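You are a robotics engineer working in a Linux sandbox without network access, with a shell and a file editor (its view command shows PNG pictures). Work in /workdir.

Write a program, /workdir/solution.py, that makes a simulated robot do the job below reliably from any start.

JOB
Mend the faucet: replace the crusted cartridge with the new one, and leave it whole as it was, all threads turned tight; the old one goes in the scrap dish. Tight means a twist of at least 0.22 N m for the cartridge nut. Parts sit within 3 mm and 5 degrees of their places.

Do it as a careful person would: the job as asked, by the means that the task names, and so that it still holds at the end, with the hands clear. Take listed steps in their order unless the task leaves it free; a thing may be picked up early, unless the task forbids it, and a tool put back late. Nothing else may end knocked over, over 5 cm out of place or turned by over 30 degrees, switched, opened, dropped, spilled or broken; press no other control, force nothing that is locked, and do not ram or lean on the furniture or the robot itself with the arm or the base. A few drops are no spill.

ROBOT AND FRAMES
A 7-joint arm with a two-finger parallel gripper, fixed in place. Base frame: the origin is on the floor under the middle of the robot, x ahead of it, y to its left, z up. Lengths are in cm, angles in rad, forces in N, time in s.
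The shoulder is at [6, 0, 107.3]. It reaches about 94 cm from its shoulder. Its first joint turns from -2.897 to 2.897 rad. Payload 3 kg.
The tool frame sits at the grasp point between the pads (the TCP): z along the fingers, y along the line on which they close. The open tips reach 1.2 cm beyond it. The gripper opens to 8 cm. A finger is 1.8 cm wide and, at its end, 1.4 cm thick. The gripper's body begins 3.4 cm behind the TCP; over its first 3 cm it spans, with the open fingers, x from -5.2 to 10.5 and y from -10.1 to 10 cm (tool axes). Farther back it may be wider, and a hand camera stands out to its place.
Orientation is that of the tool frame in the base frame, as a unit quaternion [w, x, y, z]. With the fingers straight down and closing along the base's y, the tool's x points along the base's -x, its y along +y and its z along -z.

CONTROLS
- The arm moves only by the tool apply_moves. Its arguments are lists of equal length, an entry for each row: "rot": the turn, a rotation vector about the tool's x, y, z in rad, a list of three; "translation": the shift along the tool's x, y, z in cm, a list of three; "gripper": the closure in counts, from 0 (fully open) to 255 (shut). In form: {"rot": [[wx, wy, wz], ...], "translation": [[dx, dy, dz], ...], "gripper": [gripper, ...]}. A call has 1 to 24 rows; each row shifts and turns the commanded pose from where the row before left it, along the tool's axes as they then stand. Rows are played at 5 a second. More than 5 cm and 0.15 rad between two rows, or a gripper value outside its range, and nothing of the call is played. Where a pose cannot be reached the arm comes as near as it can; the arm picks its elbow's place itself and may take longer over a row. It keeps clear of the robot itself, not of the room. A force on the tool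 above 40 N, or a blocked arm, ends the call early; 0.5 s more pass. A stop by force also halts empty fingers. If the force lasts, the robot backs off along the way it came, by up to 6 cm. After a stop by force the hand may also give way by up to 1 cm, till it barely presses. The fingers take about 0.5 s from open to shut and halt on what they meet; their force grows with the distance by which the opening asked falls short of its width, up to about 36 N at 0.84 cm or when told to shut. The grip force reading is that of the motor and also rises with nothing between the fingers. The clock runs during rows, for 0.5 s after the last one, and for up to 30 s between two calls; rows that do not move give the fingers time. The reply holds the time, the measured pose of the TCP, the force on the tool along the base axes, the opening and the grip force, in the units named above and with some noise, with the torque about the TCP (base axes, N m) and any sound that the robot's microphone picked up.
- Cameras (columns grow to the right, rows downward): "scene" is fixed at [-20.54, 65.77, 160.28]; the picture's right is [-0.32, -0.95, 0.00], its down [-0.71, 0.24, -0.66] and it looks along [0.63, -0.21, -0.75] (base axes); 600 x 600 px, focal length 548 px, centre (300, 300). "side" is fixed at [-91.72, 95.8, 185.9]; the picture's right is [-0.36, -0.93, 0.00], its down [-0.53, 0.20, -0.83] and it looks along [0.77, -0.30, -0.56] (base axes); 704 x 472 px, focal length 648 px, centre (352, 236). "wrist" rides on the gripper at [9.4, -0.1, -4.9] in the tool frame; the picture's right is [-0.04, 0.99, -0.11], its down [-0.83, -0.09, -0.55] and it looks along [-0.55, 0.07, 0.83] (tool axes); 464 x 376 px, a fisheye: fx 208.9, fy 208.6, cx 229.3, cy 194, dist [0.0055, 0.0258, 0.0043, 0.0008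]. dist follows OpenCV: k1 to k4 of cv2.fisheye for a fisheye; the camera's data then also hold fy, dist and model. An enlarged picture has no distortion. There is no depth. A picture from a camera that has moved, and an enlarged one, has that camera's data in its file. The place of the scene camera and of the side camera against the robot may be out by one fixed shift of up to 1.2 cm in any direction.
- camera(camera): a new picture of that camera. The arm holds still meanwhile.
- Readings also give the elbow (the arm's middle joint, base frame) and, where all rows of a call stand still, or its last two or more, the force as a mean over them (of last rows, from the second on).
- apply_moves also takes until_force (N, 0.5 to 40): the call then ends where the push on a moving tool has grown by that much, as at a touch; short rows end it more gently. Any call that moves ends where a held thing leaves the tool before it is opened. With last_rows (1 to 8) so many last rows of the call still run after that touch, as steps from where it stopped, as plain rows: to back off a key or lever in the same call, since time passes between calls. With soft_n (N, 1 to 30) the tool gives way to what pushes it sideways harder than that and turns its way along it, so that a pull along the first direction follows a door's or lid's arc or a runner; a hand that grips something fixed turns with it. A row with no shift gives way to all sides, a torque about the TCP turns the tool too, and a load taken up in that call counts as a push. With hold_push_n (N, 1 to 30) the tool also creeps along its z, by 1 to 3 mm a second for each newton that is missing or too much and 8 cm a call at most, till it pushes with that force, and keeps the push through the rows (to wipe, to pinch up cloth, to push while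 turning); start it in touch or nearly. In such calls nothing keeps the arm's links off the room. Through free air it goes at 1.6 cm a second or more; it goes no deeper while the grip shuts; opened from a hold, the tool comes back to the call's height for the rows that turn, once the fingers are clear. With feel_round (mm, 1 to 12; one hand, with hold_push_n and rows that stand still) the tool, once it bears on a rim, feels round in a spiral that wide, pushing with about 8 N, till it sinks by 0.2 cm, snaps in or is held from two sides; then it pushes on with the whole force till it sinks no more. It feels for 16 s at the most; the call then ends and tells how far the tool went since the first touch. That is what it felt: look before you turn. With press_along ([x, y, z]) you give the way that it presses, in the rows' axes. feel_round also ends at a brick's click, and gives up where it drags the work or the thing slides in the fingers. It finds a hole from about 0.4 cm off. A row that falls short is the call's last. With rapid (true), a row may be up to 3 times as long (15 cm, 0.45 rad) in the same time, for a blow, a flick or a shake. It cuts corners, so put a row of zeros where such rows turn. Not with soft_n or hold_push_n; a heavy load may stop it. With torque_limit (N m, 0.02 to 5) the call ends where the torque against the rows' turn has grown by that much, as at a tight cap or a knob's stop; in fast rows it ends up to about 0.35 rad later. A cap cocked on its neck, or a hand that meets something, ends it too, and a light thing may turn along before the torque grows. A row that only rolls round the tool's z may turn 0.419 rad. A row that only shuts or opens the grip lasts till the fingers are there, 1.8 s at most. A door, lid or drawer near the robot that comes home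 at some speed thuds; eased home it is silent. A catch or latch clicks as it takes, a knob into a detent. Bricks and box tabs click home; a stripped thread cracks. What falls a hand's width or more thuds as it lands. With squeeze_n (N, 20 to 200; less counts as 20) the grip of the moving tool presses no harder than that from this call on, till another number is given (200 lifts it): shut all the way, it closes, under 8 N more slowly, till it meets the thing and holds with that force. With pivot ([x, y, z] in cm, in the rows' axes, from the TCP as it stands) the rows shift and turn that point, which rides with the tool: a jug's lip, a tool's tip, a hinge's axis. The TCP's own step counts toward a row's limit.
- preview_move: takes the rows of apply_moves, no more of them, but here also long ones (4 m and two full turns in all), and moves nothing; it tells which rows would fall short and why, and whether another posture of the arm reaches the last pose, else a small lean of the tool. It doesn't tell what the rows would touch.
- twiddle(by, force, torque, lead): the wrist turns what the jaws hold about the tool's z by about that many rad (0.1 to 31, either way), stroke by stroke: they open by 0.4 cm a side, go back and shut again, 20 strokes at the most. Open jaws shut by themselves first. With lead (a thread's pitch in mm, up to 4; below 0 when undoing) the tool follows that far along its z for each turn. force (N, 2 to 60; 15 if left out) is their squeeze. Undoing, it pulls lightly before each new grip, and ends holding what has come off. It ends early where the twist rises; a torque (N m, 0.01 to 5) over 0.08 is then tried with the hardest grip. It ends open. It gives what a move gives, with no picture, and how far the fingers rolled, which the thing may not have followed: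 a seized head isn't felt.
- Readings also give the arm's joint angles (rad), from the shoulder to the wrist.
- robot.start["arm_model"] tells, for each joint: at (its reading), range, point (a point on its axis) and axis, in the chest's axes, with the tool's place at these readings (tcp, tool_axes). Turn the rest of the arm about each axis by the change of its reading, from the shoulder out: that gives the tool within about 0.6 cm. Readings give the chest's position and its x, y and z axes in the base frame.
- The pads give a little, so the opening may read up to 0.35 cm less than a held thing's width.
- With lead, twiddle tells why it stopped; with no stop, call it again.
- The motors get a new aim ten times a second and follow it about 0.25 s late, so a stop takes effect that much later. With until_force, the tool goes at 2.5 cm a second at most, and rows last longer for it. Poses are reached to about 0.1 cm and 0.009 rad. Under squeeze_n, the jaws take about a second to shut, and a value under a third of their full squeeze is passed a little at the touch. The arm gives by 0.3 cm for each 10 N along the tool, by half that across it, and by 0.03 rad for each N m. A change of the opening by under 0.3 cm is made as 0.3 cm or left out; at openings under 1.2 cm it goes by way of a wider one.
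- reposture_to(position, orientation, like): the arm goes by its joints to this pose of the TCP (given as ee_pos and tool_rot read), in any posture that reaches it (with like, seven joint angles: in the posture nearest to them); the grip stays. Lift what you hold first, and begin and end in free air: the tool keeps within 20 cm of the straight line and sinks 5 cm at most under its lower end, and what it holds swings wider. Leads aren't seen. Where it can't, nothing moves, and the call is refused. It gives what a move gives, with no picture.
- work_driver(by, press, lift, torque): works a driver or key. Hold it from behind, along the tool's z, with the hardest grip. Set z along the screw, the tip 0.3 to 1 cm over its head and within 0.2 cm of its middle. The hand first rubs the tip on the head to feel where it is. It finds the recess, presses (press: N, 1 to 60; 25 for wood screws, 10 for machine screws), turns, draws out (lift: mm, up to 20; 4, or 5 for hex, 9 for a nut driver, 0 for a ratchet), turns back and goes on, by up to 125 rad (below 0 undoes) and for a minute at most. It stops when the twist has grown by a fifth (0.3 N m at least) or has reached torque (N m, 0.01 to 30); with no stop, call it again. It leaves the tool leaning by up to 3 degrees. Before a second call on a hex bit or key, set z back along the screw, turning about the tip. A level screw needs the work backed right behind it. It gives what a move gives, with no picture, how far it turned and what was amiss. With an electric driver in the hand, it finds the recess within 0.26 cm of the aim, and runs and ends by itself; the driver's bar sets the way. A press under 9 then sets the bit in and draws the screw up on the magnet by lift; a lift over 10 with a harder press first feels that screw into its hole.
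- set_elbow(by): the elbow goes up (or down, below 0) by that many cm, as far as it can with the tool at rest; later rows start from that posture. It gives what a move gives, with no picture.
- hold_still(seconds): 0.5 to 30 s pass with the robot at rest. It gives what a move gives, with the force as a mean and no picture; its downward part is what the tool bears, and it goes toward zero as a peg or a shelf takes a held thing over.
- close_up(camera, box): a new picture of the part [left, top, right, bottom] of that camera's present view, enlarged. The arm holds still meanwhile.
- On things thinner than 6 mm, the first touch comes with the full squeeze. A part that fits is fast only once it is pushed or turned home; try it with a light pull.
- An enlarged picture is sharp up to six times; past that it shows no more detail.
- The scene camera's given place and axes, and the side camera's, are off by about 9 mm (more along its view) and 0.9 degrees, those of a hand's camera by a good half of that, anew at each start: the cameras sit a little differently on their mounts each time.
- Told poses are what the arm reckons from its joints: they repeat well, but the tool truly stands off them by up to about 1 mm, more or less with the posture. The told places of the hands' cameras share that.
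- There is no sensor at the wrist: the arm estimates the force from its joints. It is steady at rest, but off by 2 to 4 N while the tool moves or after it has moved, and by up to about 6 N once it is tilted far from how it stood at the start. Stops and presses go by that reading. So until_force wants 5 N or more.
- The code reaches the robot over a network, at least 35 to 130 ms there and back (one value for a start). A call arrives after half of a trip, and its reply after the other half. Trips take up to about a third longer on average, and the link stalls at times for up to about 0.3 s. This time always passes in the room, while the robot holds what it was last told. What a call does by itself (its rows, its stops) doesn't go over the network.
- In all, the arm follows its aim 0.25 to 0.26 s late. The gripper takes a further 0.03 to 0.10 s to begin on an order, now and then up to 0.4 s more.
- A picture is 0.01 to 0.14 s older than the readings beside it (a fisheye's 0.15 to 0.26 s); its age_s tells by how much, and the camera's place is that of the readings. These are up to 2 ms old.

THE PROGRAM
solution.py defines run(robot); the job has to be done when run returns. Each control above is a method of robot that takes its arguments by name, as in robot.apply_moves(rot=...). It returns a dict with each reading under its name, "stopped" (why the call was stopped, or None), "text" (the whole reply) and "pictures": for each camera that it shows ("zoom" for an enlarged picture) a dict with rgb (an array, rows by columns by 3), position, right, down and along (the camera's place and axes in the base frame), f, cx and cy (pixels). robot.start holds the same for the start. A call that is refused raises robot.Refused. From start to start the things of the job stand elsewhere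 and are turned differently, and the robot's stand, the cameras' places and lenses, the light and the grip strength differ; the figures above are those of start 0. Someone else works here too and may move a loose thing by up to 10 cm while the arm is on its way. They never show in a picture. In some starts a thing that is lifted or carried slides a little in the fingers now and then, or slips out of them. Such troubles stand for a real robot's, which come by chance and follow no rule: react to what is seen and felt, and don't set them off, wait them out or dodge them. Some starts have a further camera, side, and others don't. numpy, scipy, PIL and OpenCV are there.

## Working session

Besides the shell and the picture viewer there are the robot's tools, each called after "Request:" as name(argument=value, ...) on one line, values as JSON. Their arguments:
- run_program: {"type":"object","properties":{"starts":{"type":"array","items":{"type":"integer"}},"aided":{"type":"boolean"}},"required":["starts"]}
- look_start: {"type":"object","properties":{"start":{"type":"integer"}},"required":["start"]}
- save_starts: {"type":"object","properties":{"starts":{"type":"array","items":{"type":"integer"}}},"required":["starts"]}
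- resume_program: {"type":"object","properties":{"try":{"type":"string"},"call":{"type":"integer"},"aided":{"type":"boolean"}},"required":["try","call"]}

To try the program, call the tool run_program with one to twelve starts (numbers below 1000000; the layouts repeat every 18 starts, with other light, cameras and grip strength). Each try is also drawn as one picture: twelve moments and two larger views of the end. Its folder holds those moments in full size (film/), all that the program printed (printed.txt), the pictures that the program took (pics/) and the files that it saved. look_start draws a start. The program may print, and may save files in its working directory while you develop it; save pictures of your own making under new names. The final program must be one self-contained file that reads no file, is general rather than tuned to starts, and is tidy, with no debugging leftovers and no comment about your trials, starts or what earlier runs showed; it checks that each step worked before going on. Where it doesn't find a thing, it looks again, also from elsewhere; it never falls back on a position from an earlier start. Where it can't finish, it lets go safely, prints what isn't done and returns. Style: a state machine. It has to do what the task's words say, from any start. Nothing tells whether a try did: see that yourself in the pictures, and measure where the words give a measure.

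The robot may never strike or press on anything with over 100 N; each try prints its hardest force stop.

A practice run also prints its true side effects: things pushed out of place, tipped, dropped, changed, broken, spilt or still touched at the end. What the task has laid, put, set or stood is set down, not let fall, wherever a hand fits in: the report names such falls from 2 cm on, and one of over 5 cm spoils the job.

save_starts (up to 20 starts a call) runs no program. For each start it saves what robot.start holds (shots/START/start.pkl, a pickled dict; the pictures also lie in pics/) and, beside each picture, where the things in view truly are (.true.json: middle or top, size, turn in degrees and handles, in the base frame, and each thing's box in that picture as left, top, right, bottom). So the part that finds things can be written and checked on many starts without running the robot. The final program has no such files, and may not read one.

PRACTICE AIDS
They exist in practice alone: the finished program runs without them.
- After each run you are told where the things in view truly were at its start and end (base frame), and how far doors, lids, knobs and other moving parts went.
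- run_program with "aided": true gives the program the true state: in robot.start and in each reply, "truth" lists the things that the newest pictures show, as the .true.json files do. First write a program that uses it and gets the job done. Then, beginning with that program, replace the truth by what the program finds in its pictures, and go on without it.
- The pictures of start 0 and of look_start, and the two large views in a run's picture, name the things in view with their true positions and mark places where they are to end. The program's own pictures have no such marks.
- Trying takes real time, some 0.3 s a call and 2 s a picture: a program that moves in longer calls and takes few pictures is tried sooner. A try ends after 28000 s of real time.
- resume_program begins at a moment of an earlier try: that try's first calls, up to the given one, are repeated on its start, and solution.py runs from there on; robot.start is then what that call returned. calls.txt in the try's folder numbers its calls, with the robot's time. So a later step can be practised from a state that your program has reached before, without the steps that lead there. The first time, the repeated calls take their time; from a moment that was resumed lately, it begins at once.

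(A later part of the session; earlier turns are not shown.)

Request:
run_program(starts=[194,177,178,179,180,181,182,183,184,185,186,187], aided=false)

```text
start 194: the program ran to its end; ended at 710 s after 368 calls; force stops 0; side effects: none; picture: runs/059_start194/film.png
truly, at the start (base frame, cm): new cartridge middle [59.1, 72.5, 77.4], turned -70.0 degrees; faucet shroud middle [58.1, 33.6, 82.2], turned -82.0 degrees; faucet lever middle [58.6, 30.0, 85.6], turned -82.0 degrees; faucet scrap top [57.1, 7.2, 74.4], turned -106.0 degrees; scrap dish middle [57.1, 7.2, 75.5], turned -106.0 degrees
truly, at the end (base frame, cm): new cartridge middle [58.0, 33.6, 82.8], turned -82.0 degrees; faucet shroud middle [58.1, 33.6, 82.2], turned -86.0 degrees; faucet lever middle [58.6, 30.0, 85.6], turned -82.0 degrees; crusted cartridge middle [57.2, 7.3, 77.7], turned -30.0 degrees; faucet scrap top [57.1, 7.2, 74.4], turned -106.0 degrees; leaflet middle [85.5, 45.3, 87.6], turned -69.0 degrees; scrap dish middle [57.1, 7.2, 75.5], turned -106.0 degrees
The lever is set aside.
The shroud is set aside.
The cartridge nut is set aside.
The crusted cartridge is put in the scrap dish.
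The new cartridge is fitted.
The cartridge nut is fitted.
The shroud is fitted.
The lever is fitted.
The faucet is mended.

start 177: the program ran to its end; ended at 707 s after 366 calls; force stops 0; side effects: none; picture: runs/059_start177/film.png
truly, at the start (base frame, cm): new cartridge middle [13.6, 77.6, 76.4], turned -156.0 degrees; faucet shroud middle [26.0, 63.5, 81.1], turned -30.0 degrees; faucet lever middle [29.0, 61.8, 84.3], turned -30.0 degrees; faucet scrap top [56.7, 38.5, 73.6], turned -66.0 degrees
truly, at the end (base frame, cm): new cartridge middle [26.0, 63.4, 81.6], turned -31.0 degrees; faucet shroud middle [26.0, 63.5, 81.1], turned -31.0 degrees; faucet lever middle [29.0, 61.8, 84.3], turned -31.0 degrees; crusted cartridge middle [56.7, 38.7, 76.8], turned -10.0 degrees; faucet scrap top [56.7, 38.5, 73.6], turned -66.0 degrees; leaflet middle [44.2, 86.5, 86.8], turned -12.0 degrees
The lever is set aside.
The shroud is set aside.
The cartridge nut is set aside.
The crusted cartridge is put in the scrap dish.
insert (new cartridge): it slipped out of the fingers
The new cartridge is fitted.
The cartridge nut is fitted.
The shroud is fitted.
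The lever is fitted.
The faucet is mended.

start 178: the program ran to its end; ended at 647 s after 343 calls; force stops 0; side effects: none; picture: runs/059_start178/film.png
truly, at the start (base frame, cm): new cartridge middle [31.4, 75.5, 76.9], turned -117.0 degrees; faucet shroud middle [34.6, 46.2, 81.9], turned -48.0 degrees; faucet lever middle [37.1, 43.5, 85.4], turned -48.0 degrees; faucet scrap top [62.2, 20.0, 73.9], turned -68.0 degrees; scrap dish middle [62.2, 20.0, 74.9], turned -68.0 degrees
truly, at the end (base frame, cm): new cartridge middle [34.5, 46.2, 82.5], turned -49.0 degrees; faucet shroud middle [34.6, 46.2, 81.9], turned -54.0 degrees; faucet lever middle [37.1, 43.5, 85.4], turned -48.0 degrees; crusted cartridge middle [62.1, 20.0, 77.3], turned -30.0 degrees; faucet scrap top [62.2, 20.0, 73.9], turned -68.0 degrees; leaflet middle [64.6, 53.9, 86.7], turned -68.0 degrees
The lever is set aside.
The shroud is set aside.
park (cartridge nut): it slipped out of the fingers
The cartridge nut is set aside.
The crusted cartridge is put in the scrap dish.
The new cartridge is fitted.
The cartridge nut is fitted.
The shroud is fitted.
The lever is fitted.
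The faucet is mended.

start 179: the program ran to its end; ended at 623 s after 316 calls; force stops 0; side effects: none; picture: runs/059_start179/film.png
truly, at the start (base frame, cm): new cartridge middle [10.7, 56.3, 76.7], turned 70.0 degrees; faucet shroud middle [26.0, 54.0, 81.5], turned -44.0 degrees; faucet lever middle [28.5, 51.6, 84.8], turned -44.0 degrees; faucet scrap top [39.0, 24.3, 73.8], turned -69.0 degrees; scrap dish middle [39.0, 24.3, 74.9], turned -69.0 degrees; leaflet middle [43.3, 67.2, 86.2], turned -31.0 degrees
truly, at the end (base frame, cm): new cartridge middle [25.8, 53.9, 82.1], turned -43.0 degrees; faucet shroud middle [26.0, 54.0, 81.5], turned -44.0 degrees; faucet lever middle [28.5, 51.5, 84.8], turned -44.0 degrees; crusted cartridge middle [38.8, 24.1, 77.1], turned -10.0 degrees; faucet scrap top [39.0, 24.3, 73.8], turned -69.0 degrees; leaflet middle [43.3, 67.2, 86.2], turned -31.0 degrees; scrap dish middle [39.0, 24.3, 74.9], turned -69.0 degrees
The lever is set aside.
The shroud is set aside.
The cartridge nut is set aside.
The crusted cartridge is put in the scrap dish.
The new cartridge is fitted.
The cartridge nut is fitted.
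The shroud is fitted.
The lever is fitted.
The faucet is mended.

start 180: the program ran to its end; ended at 737 s after 379 calls; force stops 0; side effects: none; picture: runs/059_start180/film.png
truly, at the start (base frame, cm): new cartridge middle [33.5, 69.1, 77.1], turned -175.0 degrees; faucet shroud middle [36.0, 55.1, 81.9], turned -43.0 degrees; faucet lever middle [38.6, 52.7, 85.2], turned -43.0 degrees; faucet scrap top [41.8, 30.5, 74.2], turned -30.0 degrees; scrap dish middle [41.8, 30.5, 75.2], turned -30.0 degrees
truly, at the end (base frame, cm): new cartridge middle [35.9, 55.0, 82.4], turned -43.0 degrees; faucet shroud middle [36.0, 55.1, 81.9], turned 172.0 degrees; faucet lever middle [38.6, 52.8, 85.2], turned -42.0 degrees; crusted cartridge middle [41.9, 30.7, 77.5], turned -10.0 degrees; faucet scrap top [41.8, 30.5, 74.2], turned -30.0 degrees; leaflet middle [44.0, 80.9, 87.2], turned -47.0 degrees; scrap dish middle [41.8, 30.5, 75.2], turned -30.0 degrees
The lever is set aside.
lift (shroud): it slipped out of the fingers
The shroud is set aside.
The cartridge nut is set aside.
The crusted cartridge is put in the scrap dish.
The new cartridge is fitted.
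The cartridge nut is fitted.
approach (shroud): it is not where it was
The shroud is fitted.
The lever is fitted.
The faucet is mended.

start 181: the program ran to its end; ended at 1220 s after 643 calls; force stops 0; side effects: none; picture: runs/059_start181/film.png
truly, at the start (base frame, cm): new cartridge middle [45.3, 21.9, 77.1], turned -180.0 degrees; faucet shroud middle [57.5, 9.1, 82.0], turned -97.0 degrees; faucet lever middle [57.0, 5.5, 85.4], turned -97.0 degrees; faucet scrap top [45.3, -12.7, 74.1], turned -76.0 degrees; scrap dish middle [45.3, -12.7, 75.1], turned -76.0 degrees
truly, at the end (base frame, cm): new cartridge middle [57.3, 9.1, 82.6], turned -96.0 degrees; faucet shroud middle [57.5, 9.1, 82.0], turned -100.0 degrees; faucet lever middle [57.1, 5.5, 85.4], turned -97.0 degrees; crusted cartridge middle [45.5, -12.5, 77.5], turned -70.0 degrees; faucet scrap top [45.3, -12.7, 74.1], turned -76.0 degrees; leaflet middle [80.6, 8.5, 86.8], turned -100.0 degrees; scrap dish middle [45.3, -12.7, 75.1], turned -76.0 degrees
park (lever): it slipped out of the fingers
The lever is set aside.
The shroud is set aside.
The cartridge nut is set aside.
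The crusted cartridge is put in the scrap dish.
The new cartridge is fitted.
approach (cartridge nut): it is not where it was
The cartridge nut is fitted.
The shroud is fitted.
The lever is fitted.
The faucet is mended.

start 182: the program ran to its end; ended at 707 s after 364 calls; force stops 0; side effects: none; picture: runs/059_start182/film.png
truly, at the start (base frame, cm): new cartridge middle [17.5, 71.1, 77.7], turned 33.0 degrees; faucet shroud middle [48.3, 56.5, 82.5], turned -47.0 degrees; faucet lever middle [50.7, 53.9, 85.7], turned -47.0 degrees; faucet scrap top [71.0, 30.5, 74.8], turned -8.0 degrees
truly, at the end (base frame, cm): new cartridge middle [48.2, 56.4, 83.0], turned -48.0 degrees; faucet shroud middle [48.3, 56.5, 82.5], turned -88.0 degrees; faucet lever middle [50.7, 53.9, 85.7], turned -47.0 degrees; crusted cartridge middle [71.1, 30.7, 78.0], turned -10.0 degrees; faucet scrap top [71.0, 30.5, 74.8], turned -8.0 degrees; leaflet middle [59.5, 74.2, 86.7], turned -55.0 degrees; scrap dish middle [71.0, 30.5, 75.8], turned -8.0 degrees
The lever is set aside.
The shroud is set aside.
The cartridge nut is set aside.
The crusted cartridge is put in the scrap dish.
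The new cartridge is fitted.
The cartridge nut is fitted.
approach (shroud): it is not where it was
The shroud is fitted.
The lever is fitted.
The faucet is mended.

start 183: the program ran to its end; ended at 693 s after 355 calls; force stops 0; side effects: none; picture: runs/059_start183/film.png
truly, at the start (base frame, cm): new cartridge middle [18.2, 78.4, 77.6], turned -160.0 degrees; faucet shroud middle [30.4, 71.5, 82.4], turned -41.0 degrees; faucet lever middle [33.0, 69.2, 85.6], turned -41.0 degrees; faucet scrap top [46.6, 47.6, 74.8], turned -25.0 degrees; scrap dish middle [46.6, 47.6, 75.8], turned -25.0 degrees
truly, at the end (base frame, cm): new cartridge middle [30.3, 71.4, 82.9], turned -41.0 degrees; faucet shroud middle [30.4, 71.5, 82.4], turned -42.0 degrees; faucet lever middle [33.0, 69.2, 85.6], turned -41.0 degrees; crusted cartridge middle [46.6, 47.8, 78.0], turned 10.0 degrees; faucet scrap top [46.6, 47.6, 74.8], turned -25.0 degrees; leaflet middle [60.5, 86.7, 88.2], turned -56.0 degrees; scrap dish middle [46.6, 47.6, 75.8], turned -25.0 degrees
The lever is set aside.
The shroud is set aside.
The cartridge nut is set aside.
The crusted cartridge is put in the scrap dish.
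The new cartridge is fitted.
The cartridge nut is fitted.
The shroud is fitted.
The lever is fitted.
The faucet is mended.

start 184: the program ran to its end; ended at 649 s after 324 calls; force stops 0; side effects: none; picture: runs/059_start184/film.png
truly, at the start (base frame, cm): new cartridge middle [9.5, 64.8, 76.5], turned 90.0 degrees; faucet shroud middle [20.8, 52.5, 81.3], turned -36.0 degrees; faucet lever middle [23.6, 50.5, 84.5], turned -36.0 degrees; faucet scrap top [33.2, 29.5, 73.7], turned -47.0 degrees
truly, at the end (base frame, cm): new cartridge middle [20.7, 52.4, 81.8], turned -39.0 degrees; faucet shroud middle [20.8, 52.5, 81.3], turned -42.0 degrees; faucet lever middle [23.6, 50.5, 84.5], turned -36.0 degrees; crusted cartridge middle [33.2, 29.5, 76.9], turned 10.0 degrees; faucet scrap top [33.2, 29.5, 73.7], turned -47.0 degrees; leaflet middle [41.5, 63.3, 86.6], turned -19.0 degrees; scrap dish middle [33.2, 29.5, 74.7], turned -47.0 degrees
The lever is set aside.
The shroud is set aside.
The cartridge nut is set aside.
The crusted cartridge is put in the scrap dish.
The new cartridge is fitted.
The cartridge nut is fitted.
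The shroud is fitted.
The lever is fitted.
The faucet is mended.

start 185: the program ran to its end; ended at 771 s after 393 calls; force stops 0; side effects: none; picture: runs/059_start185/film.png
truly, at the start (base frame, cm): new cartridge middle [14.8, 79.1, 77.9], turned -84.0 degrees; faucet shroud middle [37.1, 64.0, 82.8], turned -51.0 degrees; faucet lever middle [39.4, 61.2, 86.1], turned -51.0 degrees; faucet scrap top [50.2, 39.8, 74.9], turned 0.0 degrees; scrap dish middle [50.2, 39.8, 76.0], turned 0.0 degrees
truly, at the end (base frame, cm): new cartridge middle [37.0, 63.9, 83.3], turned -50.0 degrees; faucet shroud middle [37.1, 64.0, 82.8], turned -102.0 degrees; faucet lever middle [39.5, 61.2, 86.1], turned -50.0 degrees; crusted cartridge middle [50.1, 40.0, 78.3], turned -10.0 degrees; faucet scrap top [50.2, 39.8, 74.9], turned 0.0 degrees; leaflet middle [61.6, 67.5, 88.6], turned -44.0 degrees; scrap dish middle [50.2, 39.8, 76.0], turned 0.0 degrees
The lever is set aside.
The shroud is set aside.
The cartridge nut is set aside.
The crusted cartridge is put in the scrap dish.
The new cartridge is fitted.
The cartridge nut is fitted.
approach (shroud): it is not where it was
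The shroud is fitted.
The lever is fitted.
The faucet is mended.

start 186: the program ran to its end; ended at 879 s after 481 calls; force stops 0; side effects: none; picture: runs/059_start186/film.png
truly, at the start (base frame, cm): new cartridge middle [14.5, 71.7, 77.5], turned 7.0 degrees; faucet shroud middle [26.6, 61.0, 82.4], turned -37.0 degrees; faucet lever middle [29.4, 58.9, 85.7], turned -37.0 degrees; faucet scrap top [39.8, 35.2, 74.6], turned -49.0 degrees; scrap dish middle [39.8, 35.2, 75.7], turned -49.0 degrees
truly, at the end (base frame, cm): new cartridge middle [26.5, 60.9, 82.9], turned -37.0 degrees; faucet shroud middle [26.6, 61.0, 82.4], turned 27.0 degrees; faucet lever middle [29.4, 58.9, 85.7], turned -37.0 degrees; crusted cartridge middle [40.3, 35.2, 77.9], turned 10.0 degrees; faucet scrap top [39.8, 35.2, 74.6], turned -49.0 degrees; leaflet middle [41.5, 77.3, 87.3], turned -39.0 degrees; scrap dish middle [39.8, 35.2, 75.7], turned -49.0 degrees
The lever is set aside.
The shroud is set aside.
The cartridge nut is set aside.
The crusted cartridge is put in the scrap dish.
The new cartridge is fitted.
The cartridge nut is fitted.
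insert (shroud): it slipped out of the fingers
release (shroud): it is not where it was
seek (shroud): the fingers didn't close on it
The shroud is fitted.
The lever is fitted.
The faucet is mended.

start 187: the program ran to its end; ended at 679 s after 341 calls; force stops 0; side effects: none; picture: runs/059_start187/film.png
truly, at the start (base frame, cm): new cartridge middle [10.5, 51.1, 76.6], turned 115.0 degrees; faucet shroud middle [26.0, 54.0, 81.4], turned -49.0 degrees; faucet lever middle [28.3, 51.4, 84.6], turned -49.0 degrees; faucet scrap top [45.2, 33.5, 73.8], turned -93.0 degrees
truly, at the end (base frame, cm): new cartridge middle [25.8, 53.9, 81.9], turned -49.0 degrees; faucet shroud middle [26.0, 54.0, 81.4], turned -45.0 degrees; faucet lever middle [28.3, 51.4, 84.6], turned -49.0 degrees; crusted cartridge middle [45.3, 33.6, 77.0], turned -10.0 degrees; faucet scrap top [45.2, 33.5, 73.8], turned -93.0 degrees; leaflet middle [38.1, 76.4, 86.4], turned -55.0 degrees; scrap dish middle [45.2, 33.5, 74.9], turned -93.0 degrees
The lever is set aside.
The shroud is set aside.
The cartridge nut is set aside.
The crusted cartridge is put in the scrap dish.
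The new cartridge is fitted.
The cartridge nut is fitted.
The shroud is fitted.
The lever is fitted.
The faucet is mended.
```

View /workdir/runs/059_start186/film.png

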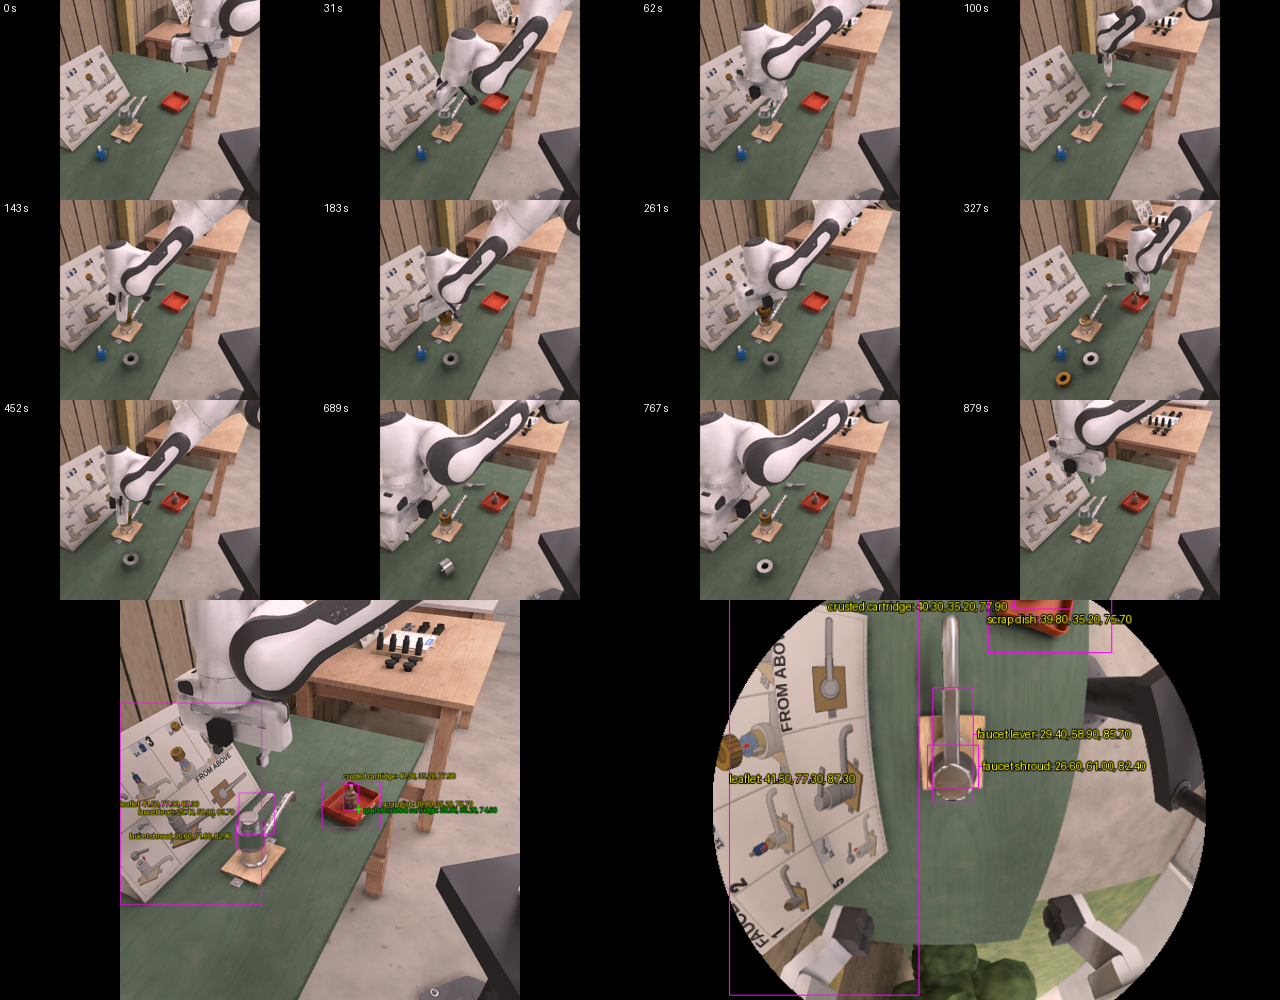

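View /workdir/runs/059_start181/film.png

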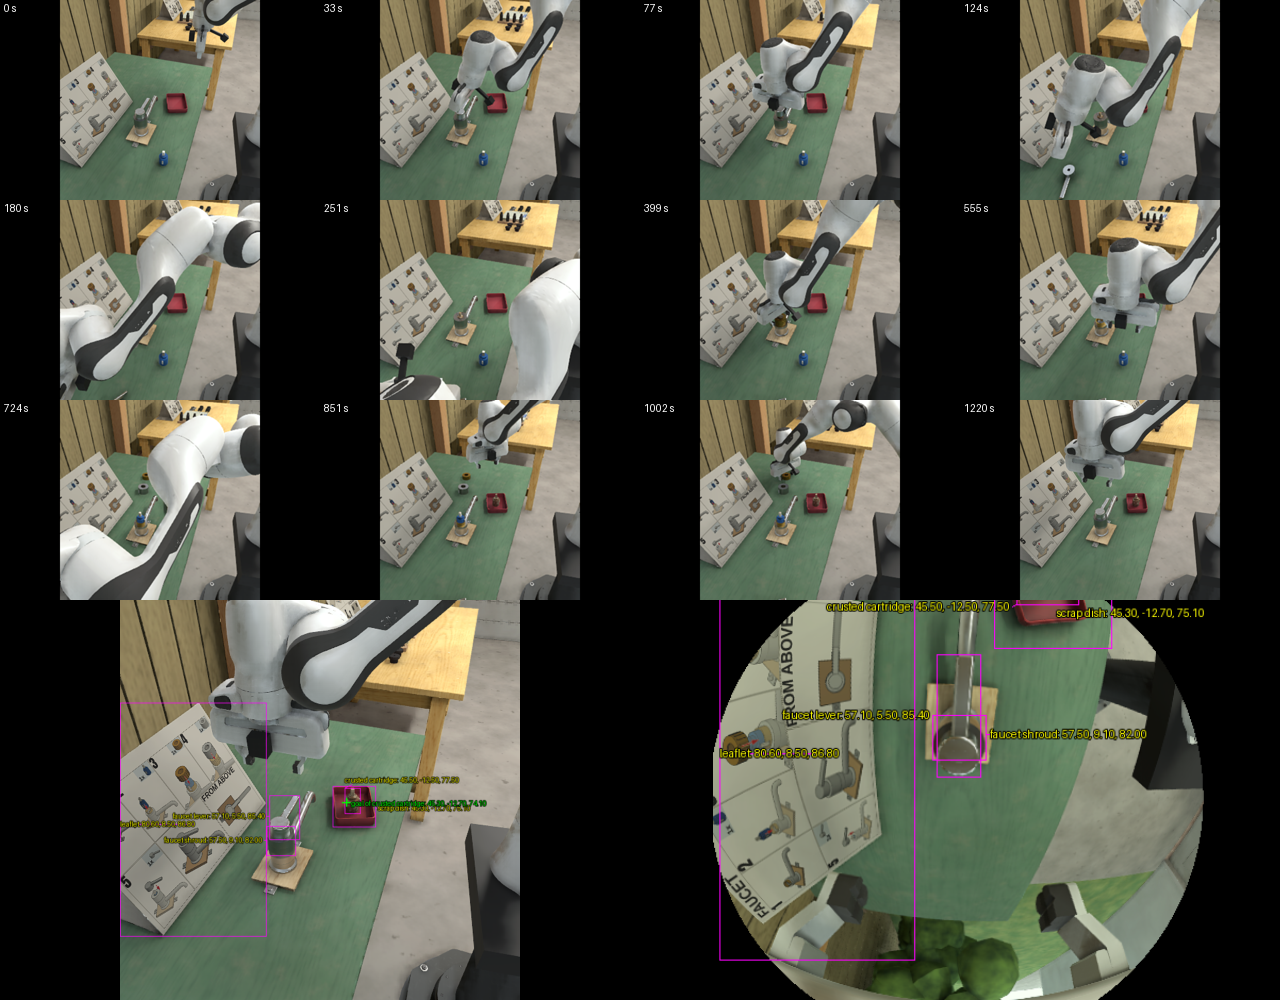

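```bash
cd /workdir && cp solution.py dev/clean_v2.py && wc -l src/* && sed -n 1,420p src/g_job.py
```

```text
  263 src/a_geometry.py
   92 src/b_shapes.py
  281 src/c_vision.py
  134 src/d_finding.py
  237 src/e_arm.py
  357 src/f_bench.py
  585 src/g_job.py
 1949 total
# ----------------------------------------------------------------- the job

SQUEEZE = 28            # N
LIGHT_SQUEEZE = 20      # N
TOUCH = 6               # N
LIGHT_PULL = 7          # N
THREAD_PITCH = 1.5      # mm
STROKE = 3.0            # rad by which the wrist undoes the nut at one go
NUT_TORQUE = 0.38       # N m
BINDING = 1.4           # N m at which undoing is broken off
ASKEW = 0.06            # rad by which a fitted part may be turned
ATTEMPTS = 12           # grasps, and setbacks, allowed for one step
DETOURS = 4             # times that further steps may be put in


class State(Enum):
    SURVEY = auto()
    MEASURE = auto()
    NEXT_STEP = auto()
    SEEK = auto()
    APPROACH = auto()
    MAKE_ROOM = auto()
    DRAG = auto()
    GRIP = auto()
    UNSCREW = auto()
    LIFT = auto()
    PARK = auto()
    SCRAP = auto()
    INSERT = auto()
    PRESS = auto()
    TIGHTEN = auto()
    RELEASE = auto()
    VERIFY = auto()
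    CHECK_STEM = auto()
    WITHDRAW = auto()
    GIVE_UP = auto()
    END = auto()


# What follows on the states that are not tried again after a setback.
NOT_REPEATED = {State.CHECK_STEM: State.NEXT_STEP, State.GIVE_UP: State.WITHDRAW,
                State.WITHDRAW: State.END}


class Goal(Enum):
    BENCH = "set aside"
    DISH = "put in the scrap dish"
    SEAT = "fitted"


class Job:
    """The state machine. Each state is a method of the same name that returns the next state."""

    def __init__(self, robot):
        self.robot, self.arm = robot, Arm(robot)
        self.bench = None
        self.overview = []      # wide pictures of the bench
        self.steps = None       # what is still to do, as (part, goal)
        self.in_hand = None     # the held part's frame, seen from the tool
        self.hold = None        # where on the part the fingers close
        self.tried = []         # the grasps used in this step
        self.secured = False    # whether the hand has set, pushed or turned the part home
        self.clings = False     # whether it has to be stripped off a finger, on its seat
        self.setbacks = 0       # in this step
        self.misses = 0         # approaches since the fingers last came round the part
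        self.detours = 0        # how often further steps had to be put in

    def run(self):
        state = State.SURVEY
        while state is not State.END:
            try:
                state = getattr(self, state.name.lower())()
            except (Trouble, self.robot.Refused, ValueError) as trouble:
                state = self.recover(state, trouble)

    def recover(self, state, trouble):
        """The state to go on with after a failed check, a refused call or a fit without data."""
        print(f"{state.name.lower()} ({self.part.name if self.steps else 'faucet'}): {trouble}")
        self.setbacks += 1
        if state in NOT_REPEATED:
            return NOT_REPEATED[state]
        if isinstance(trouble, Dropped):
            self.part.frame = self.arm.frame @ self.in_hand
        if self.setbacks > ATTEMPTS:
            return State.GIVE_UP
        if not self.steps:
            return State.SURVEY
        return State.LIFT if self.arm.holding else State.SEEK

    @property
    def part(self):
        return self.steps[0][0]

    @property
    def goal(self):
        return self.steps[0][1]

    @property
    def width(self):
        return self.hold.width * self.part.size

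    # Moving about

    def travel(self, goal):
        """Go up as far as need be, across, and gently down to the goal."""
        arm, held = self.arm, self.part if self.arm.holding else None
        if np.allclose(arm.aim, goal, atol=0.002):
            return
        load = Shape(1.0).add(fingers(arm.gap))
        if held:
            load.add(held.shape, self.in_hand)
        way = self.bench.route(arm.aim, goal, load, held)
        arm.move(way[0], 1.5 if held else 3.0)
        arm.raise_elbow()
        arm.follow(way[1:])
        arm.settle(way[-1], tolerance=0.15)
        if way[-1][2, 3] > goal[2, 3] + 8:
            arm.move(raised(goal, 6), 2.0)
        arm.move(goal, 0.6, until_force=10)
        if held:
            held.frame = arm.frame @ self.in_hand

    def above(self, tool, part, margin=1.0):
        """The tool's pose, raised until the fingertips are clear of the part's top."""
        tips = placed(tool, fingers(WIDEST_GAP).skin)[:, 2].min()
        return raised(tool, max(0.0, part.skin[:, 2].max() + margin - tips))

    def views_from(self, lookouts, points=None):
        views = []
        for lookout in lookouts:
            self.travel(lookout)
            views.append(self.arm.wide_view() if points is None else self.arm.close_view(points))
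        return views

    def reach_round(self, tool):
        """Bring the open fingers to this pose; returns whether they touch something there."""
        touches = self.arm.feel(tool, 0.4, 8)
        if touches and np.linalg.norm((self.arm.frame - tool)[:3, 3]) > 0.5:
            raise Trouble("the fingers met something on their way round it")
        return touches

    def pinch(self):
        """Close the fingers on the part, and check by their gap that they have it."""
        arm = self.arm
        arm.open(self.width + 0.45, gently=True)
        arm.shut(SQUEEZE + 2 * min(len(self.tried) - 1, 3))
        if abs(arm.gap - self.width) > 0.55:
            raise Trouble("the fingers didn't close on it")
        arm.holding = True

    # Looking

    def look_down_on(self, place, roll):
        """Three wide pictures from side by side, high above this place."""
        arm, views = self.arm, []
        outward = unit((place - arm.shoulder) * [1, 1, 0])
        reach = flat_distance(place, arm.shoulder)
        middle = place + 40 * UP + (np.clip(reach - 4, 38, 64) - reach) * outward
        arm.rise_to(middle[2])
        for side in (-15, 0, 15):
            arm.move(arm.tool(middle + side * np.cross(UP, outward), roll - arm.mid_roll), 4.0)
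            views.append(arm.wide_view())
        return views

    def sweeps(self, place):
        """Wide pictures of the bench: round this place, then toward either end."""
        bench = self.bench
        yield self.views_from(bench.lookouts(place, 26, 3))
        for aside in placed(bench.body.frame, np.array([(-25, 0, 2), (25, 0, 2)])):
            yield self.views_from(bench.lookouts(aside, 32, 2))

    def locate_dish(self, views):
        """Find the dish in these pictures, and failing that from elsewhere."""
        bench = self.bench
        if not any(bench.spot_dish(v) for v in chain([views], self.sweeps(bench.body.place))):
            raise Trouble("the scrap dish is not to be seen")

    def is_bare(self, points):
        """Whether the bench is free under and round these points, as far as can be seen."""
        view = self.arm.wide_view()
        cells = disc(self.bench.below(points.mean(0)), 10, 0.7)
        cells = cells[flat_distance(cells[:, None], points).min(1) < 2]
        bare, inside = view.sample(view.colours["bench"], cells)
        return (~bare & inside & view.open_to(cells, self.bench.things(), 0.6)).mean() < 0.08

    def confirm(self, part):
        """Check that the part is where it is thought to be, and correct small errors."""
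        arm, others = self.arm, self.bench.things(but=part)
        if arm.foreseen(arm.frame).open_to(part.skin, others).mean() < 0.3:
            return
        views = [arm.close_view(part.skin)]
        turn = 0 if part.kind.is_round else 0.05
        spread = (*(PLAY_IN_SEAT if part.on_axis else PLAY_ON_TOP), turn)
        seen, frame = search(part.shape, part.frame[None].repeat(4, 0), views, spread, 0.25, others)
        if seen < (SURE if part.on_axis else LIKELY):
            raise Trouble("it is not where it was")
        part.frame = frame

    def inspect_grip(self):
        """See how the part sits in the fingers, in which it may have slid."""
        part, tool = self.part, self.arm.frame
        part.frame = tool @ self.in_hand
        views = [self.arm.close_view(part.skin, margin=25)]
        turn = 0 if part.kind.is_round or self.hold.flats else 0.05
        guesses = part.frame[None].repeat(16, 0)
        kept = search(part.shape, guesses[:4], views, (0.2, 0.2, 0, 0, 0, turn), 0.25)
        slid = search(part.shape, guesses, views, (0.4, 0.4, 0.6, 0.12, 0.12, 2 * turn), 0.4)
        seen, part.frame = slid if slid[0] > kept[0] + 0.04 else kept
        if seen > SURE:
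            self.in_hand = inverse(tool) @ part.frame
        return seen > SURE

    def on_a_finger(self):
        """Whether the part has gone along with one of the opened fingers."""
        part, arm = self.part, self.arm
        sides = pose(np.outer((-0.5, 0.5), (0, arm.gap - self.width, 0)))
        guesses = (arm.frame @ sides @ self.in_hand).repeat(8, 0)
        views = [arm.close_view(placed(guesses, part.shape.skin).reshape(-1, 3))]
        return search(part.shape, guesses, views, (0.3,) * 3 + (0.06,) * 3, 0.3)[0] > SURE

    def study(self, place):
        """Look at a place from several sides; returns the belief in the part, and its frame."""
        part, bench = self.part, self.bench
        near_faucet = flat_distance(place, bench.body.place) < 20
        lookouts = bench.lookouts(place, max(11, near_faucet * (bench.height + 20 - place[2])), 3)
        if len(lookouts) < 2:
            return 0.0, None
        reach = np.linalg.norm(part.shape.skin - part.centre, axis=1).max() + 1.5
        views = self.views_from(lookouts, place + np.vstack([np.eye(3), -np.eye(3)]) * reach)
        return find_part(part, views, place, bench.height, bench.things())

    def hiding_places(self, last):
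        """Where to look for the part, the likeliest places first."""
        bench = self.bench
        yield last
        for count, views in enumerate(self.sweeps(last)):
            bench.spot_dish(views)
            yield from bench.strays(views, "blue" if self.part is bench.new else "odd")
            if count == 0:
                top = self.clear_height() + (0.5 if self.part.kind is CARTRIDGE_KIND else -1.5)
                yield np.array([*bench.body.place[:2], top])
                yield bench.dish.place + 2 * UP
                corners = np.array([(x, y, 2.3) for x in (4, -4) for y in (-4, 4)])
                yield from placed(bench.body.frame, corners)

    # States

    def survey(self):
        """Find the faucet with a fixed camera, then look at the bench from high above it."""
        arm, again = self.arm, self.setbacks
        arm.rise_to(arm.home[2, 3])
        arm.move(arm.home)
        cameras = [name for name in ("scene", "side") if name in self.robot.start["pictures"]]
        camera = cameras[again % len(cameras)]
        view = View(self.robot.camera(camera=camera)["pictures"][camera])
        places = np.vstack([disc((*arm.shoulder[:2], h), 90, 1.2) for h in BENCH_HEIGHTS])
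        seen, faucet = find_faucet([view], places, 2.0)
        for _ in range(2):
            self.overview = self.look_down_on(faucet[:3, 3], roll=0.6 * math.sin(2 * again))
            near = np.vstack([disc(faucet[:3, 3] + h * UP, 8, 1.0) for h in range(-6, 7, 2)])
            seen, faucet = find_faucet(self.overview, near, 1.0)
            if seen > LIKELY:
                break
            seen, faucet = 0.0, find_faucet(self.overview, places, 2.0)[1]
        if seen < LIKELY:
            raise Trouble("it is not to be seen")
        self.bench = Bench(arm, faucet, USUAL_SIZE)
        if not self.bench.spot_leaflet(self.overview) and again < 2:
            raise Trouble("its leaflet, which the arm must avoid, is not to be seen")
        return State.MEASURE

    def measure(self):
        """Fit the faucet's place and size, and the hand camera's seat, from all round."""
        arm, bench = self.arm, self.bench
        top = raised(bench.body.frame, 12)[:3, 3]
        lookouts = []
        for roll, lean, away in ((2.3, 0, 20), (1.15, -0.3, 5), (0, 0.35, 16), (-1.15, -0.2, 12),
                                 (-2.3, 0, 4)):
            upright = arm.tool(top, roll)
            options = (upright @ pose(turn=(0, lean * share, 0)) @ pose(-(away + more) * UP)
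                       for more in (0, 4, 8, 14) for share in (1, 0.5, 0))
            lookouts += [next((f for f in options
                               if arm.reaches(f, spare=1) and bench.arm_room(f) > 4), None)]
        extent = placed(bench.body.frame, np.vstack([disc(0 * UP, 7, 3.5), disc(13 * UP, 3, 3)]))
        views = self.views_from([f for f in lookouts if f is not None], extent)
        faucet, size = measure_faucet(views + self.overview, bench.body.frame, arm.mount)
        if len(views) < 3 or score(FAUCET.scaled(size), faucet, views) < (LIKELY + SURE) / 2:
            arm.mount.error = pose()
            raise Trouble("its pictures don't agree")
        bench.set_faucet(faucet, size)
        bench.spot_leaflet(self.overview)
        self.locate_dish(self.overview)
        bench.map_top(self.overview)
        for place in bench.strays(self.overview, "blue")[:1]:
            bench.new.frame = pose(bench.below(place))
        covers = [bench.lever, bench.shroud, bench.nut]
        self.steps = ([(part, Goal.BENCH) for part in covers] + [(bench.old, Goal.DISH)]
                      + [(part, Goal.SEAT) for part in [bench.new, *covers[::-1]]])
        return State.NEXT_STEP

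    def next_step(self):
        self.in_hand, self.tried, self.secured = None, [], False
        self.setbacks = self.misses = 0
        if not self.steps:
            print("The faucet is mended.")
            return State.WITHDRAW
        roughly_known = self.part is self.bench.new and not self.part.on_axis
        return State.SEEK if roughly_known else State.APPROACH

    def seek(self):
        """Find a part whose place is not known well."""
        part, bench, arm = self.part, self.bench, self.arm
        last = bench.below(bench.body.place if part.frame is None else part.middle) + 2 * UP
        if arm.gap > 0.3:
            arm.open(gap_for(arm.gap), gently=True)
        arm.back_off(5)
        if self.in_hand is not None and arm.gap > 0.3 and self.on_a_finger():
            self.pinch()
            self.clings = True
            raise Trouble("it clings to a finger")
        arm.rise_to(bench.height + 26)
        arm.open()
        part.frame, best = None, (0.0, None)
        for count, place in enumerate(self.hiding_places(last)):
            best = max(best, self.study(place), key=first)
            if best[0] > max(0.5, 0.62 - 0.04 * count):
                part.frame = best[1]
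                return State.VERIFY
        print(f"The {part.name} is nowhere to be seen.")
        return State.GIVE_UP

    def approach(self):
        """Bring the open fingers round the part, looking on the way that it is still there."""
        part, arm = self.part, self.arm
        if len(self.tried) >= ATTEMPTS:
            return State.GIVE_UP
        self.in_hand, self.secured = None, False
        grasp, self.hold = self.bench.choose_grasp(part, self.goal is Goal.SEAT, self.tried)
        if grasp is None or (self.misses > 2 and not part.on_axis):
            return State.MAKE_ROOM
        self.tried.append(part.frame @ grasp)
        self.misses += 1
        if not self.bench.fits_round(self.above(part.frame @ grasp, part), arm.gap):
            arm.open(gap_for(self.width))
        self.travel(self.above(part.frame @ grasp, part))
        self.confirm(part)
        arm.open(gap_for(self.width))
        arm.settle(self.above(part.frame @ grasp, part), tolerance=0.15)
        touches = self.reach_round(part.frame @ grasp)
        if not part.on_axis:
            self.confirm(part)
        if not touches:
            arm.settle(part.frame @ grasp, tolerance=0.07)
        return State.GRIP

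    def make_room(self):
        """If another loose part lies in the fingers' way, that one is set aside first."""
        self.misses = 0
        neighbour = self.bench.neighbour(self.part)
        if neighbour is None or self.detours >= DETOURS:
            return State.DRAG
        self.detours += 1
        self.steps.insert(0, (neighbour, Goal.BENCH))
        return State.NEXT_STEP

    def drag(self):
        """Catch the part any way and slide it out to where it can be grasped."""
        part, arm = self.part, self.arm
        start, end = self.bench.choose_drag(part, self.tried)
        self.tried.append(start)
        self.travel(start @ pose(-RUN_UP * UP))
        self.reach_round(start)
        arm.open(part.width_in(start) + 0.45, gently=True)
        arm.shut(LIGHT_SQUEEZE)
        arm.feel(raised(end, 0.1), 0.5, 10)
        part.frame = arm.frame @ inverse(start) @ part.frame
        return State.SEEK

    def grip(self):
        part, arm = self.part, self.arm
        self.clings, self.misses = False, 0
        self.pinch()
        self.in_hand = inverse(arm.frame) @ part.frame
        return State.UNSCREW if part is self.bench.nut and part.on_axis else State.LIFT

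    def unscrew(self):
        """Turn the nut stroke by stroke, drawing on it lightly, until it comes off its thread."""
        part, arm = self.part, self.arm
        start = arm.frame[:3, 3]
        self.in_hand[:2, 3] = 0
        lead = 0.1 * THREAD_PITCH * STROKE / (2 * math.pi)
        for stroke in range(1, 13):
            turned = arm.tool(arm.frame[:3, 3] + (lead + 0.12) * UP, -STROKE / 2)
            if arm.play(arm.path(arm.aim, turned), torque_limit=BINDING):
                raise Trouble("it binds on its thread")
            if not arm.feel(raised(arm.aim, 1.2), 0.15, LIGHT_PULL):
                return State.LIFT
            arm.open(gap_for(self.width))
            risen = min(stroke * lead, part.kind.rest - part.over_seat)
            wound_up = arm.tool(start + risen * UP, STROKE / 2)
            arm.move(wound_up)
            arm.settle(wound_up, tolerance=0.07)
            self.pinch()
        raise Trouble("it doesn't come off its thread")

    def lift(self):
        """Draw the part straight up, see how it is held, and decide where it goes."""
        part, arm = self.part, self.arm
        part.frame = arm.frame @ self.in_hand
        on_faucet = flat_distance(part.middle, self.bench.body.place) < 3.5
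        clear = self.clear_height() if on_faucet else self.bench.height + 2
        top = arm.aim[2, 3] + clear - part.skin[:, 2].min()
        if on_faucet:
            arm.rise_to(min(top, arm.aim[2, 3] + 1.6), 0.15)
        arm.rise_to(top, 0.6)
        if (self.goal is Goal.SEAT or self.clings) and self.seat_pose() is not None:
            return State.INSERT
        self.inspect_grip()
        return State.SCRAP if self.goal is Goal.DISH else State.PARK
```

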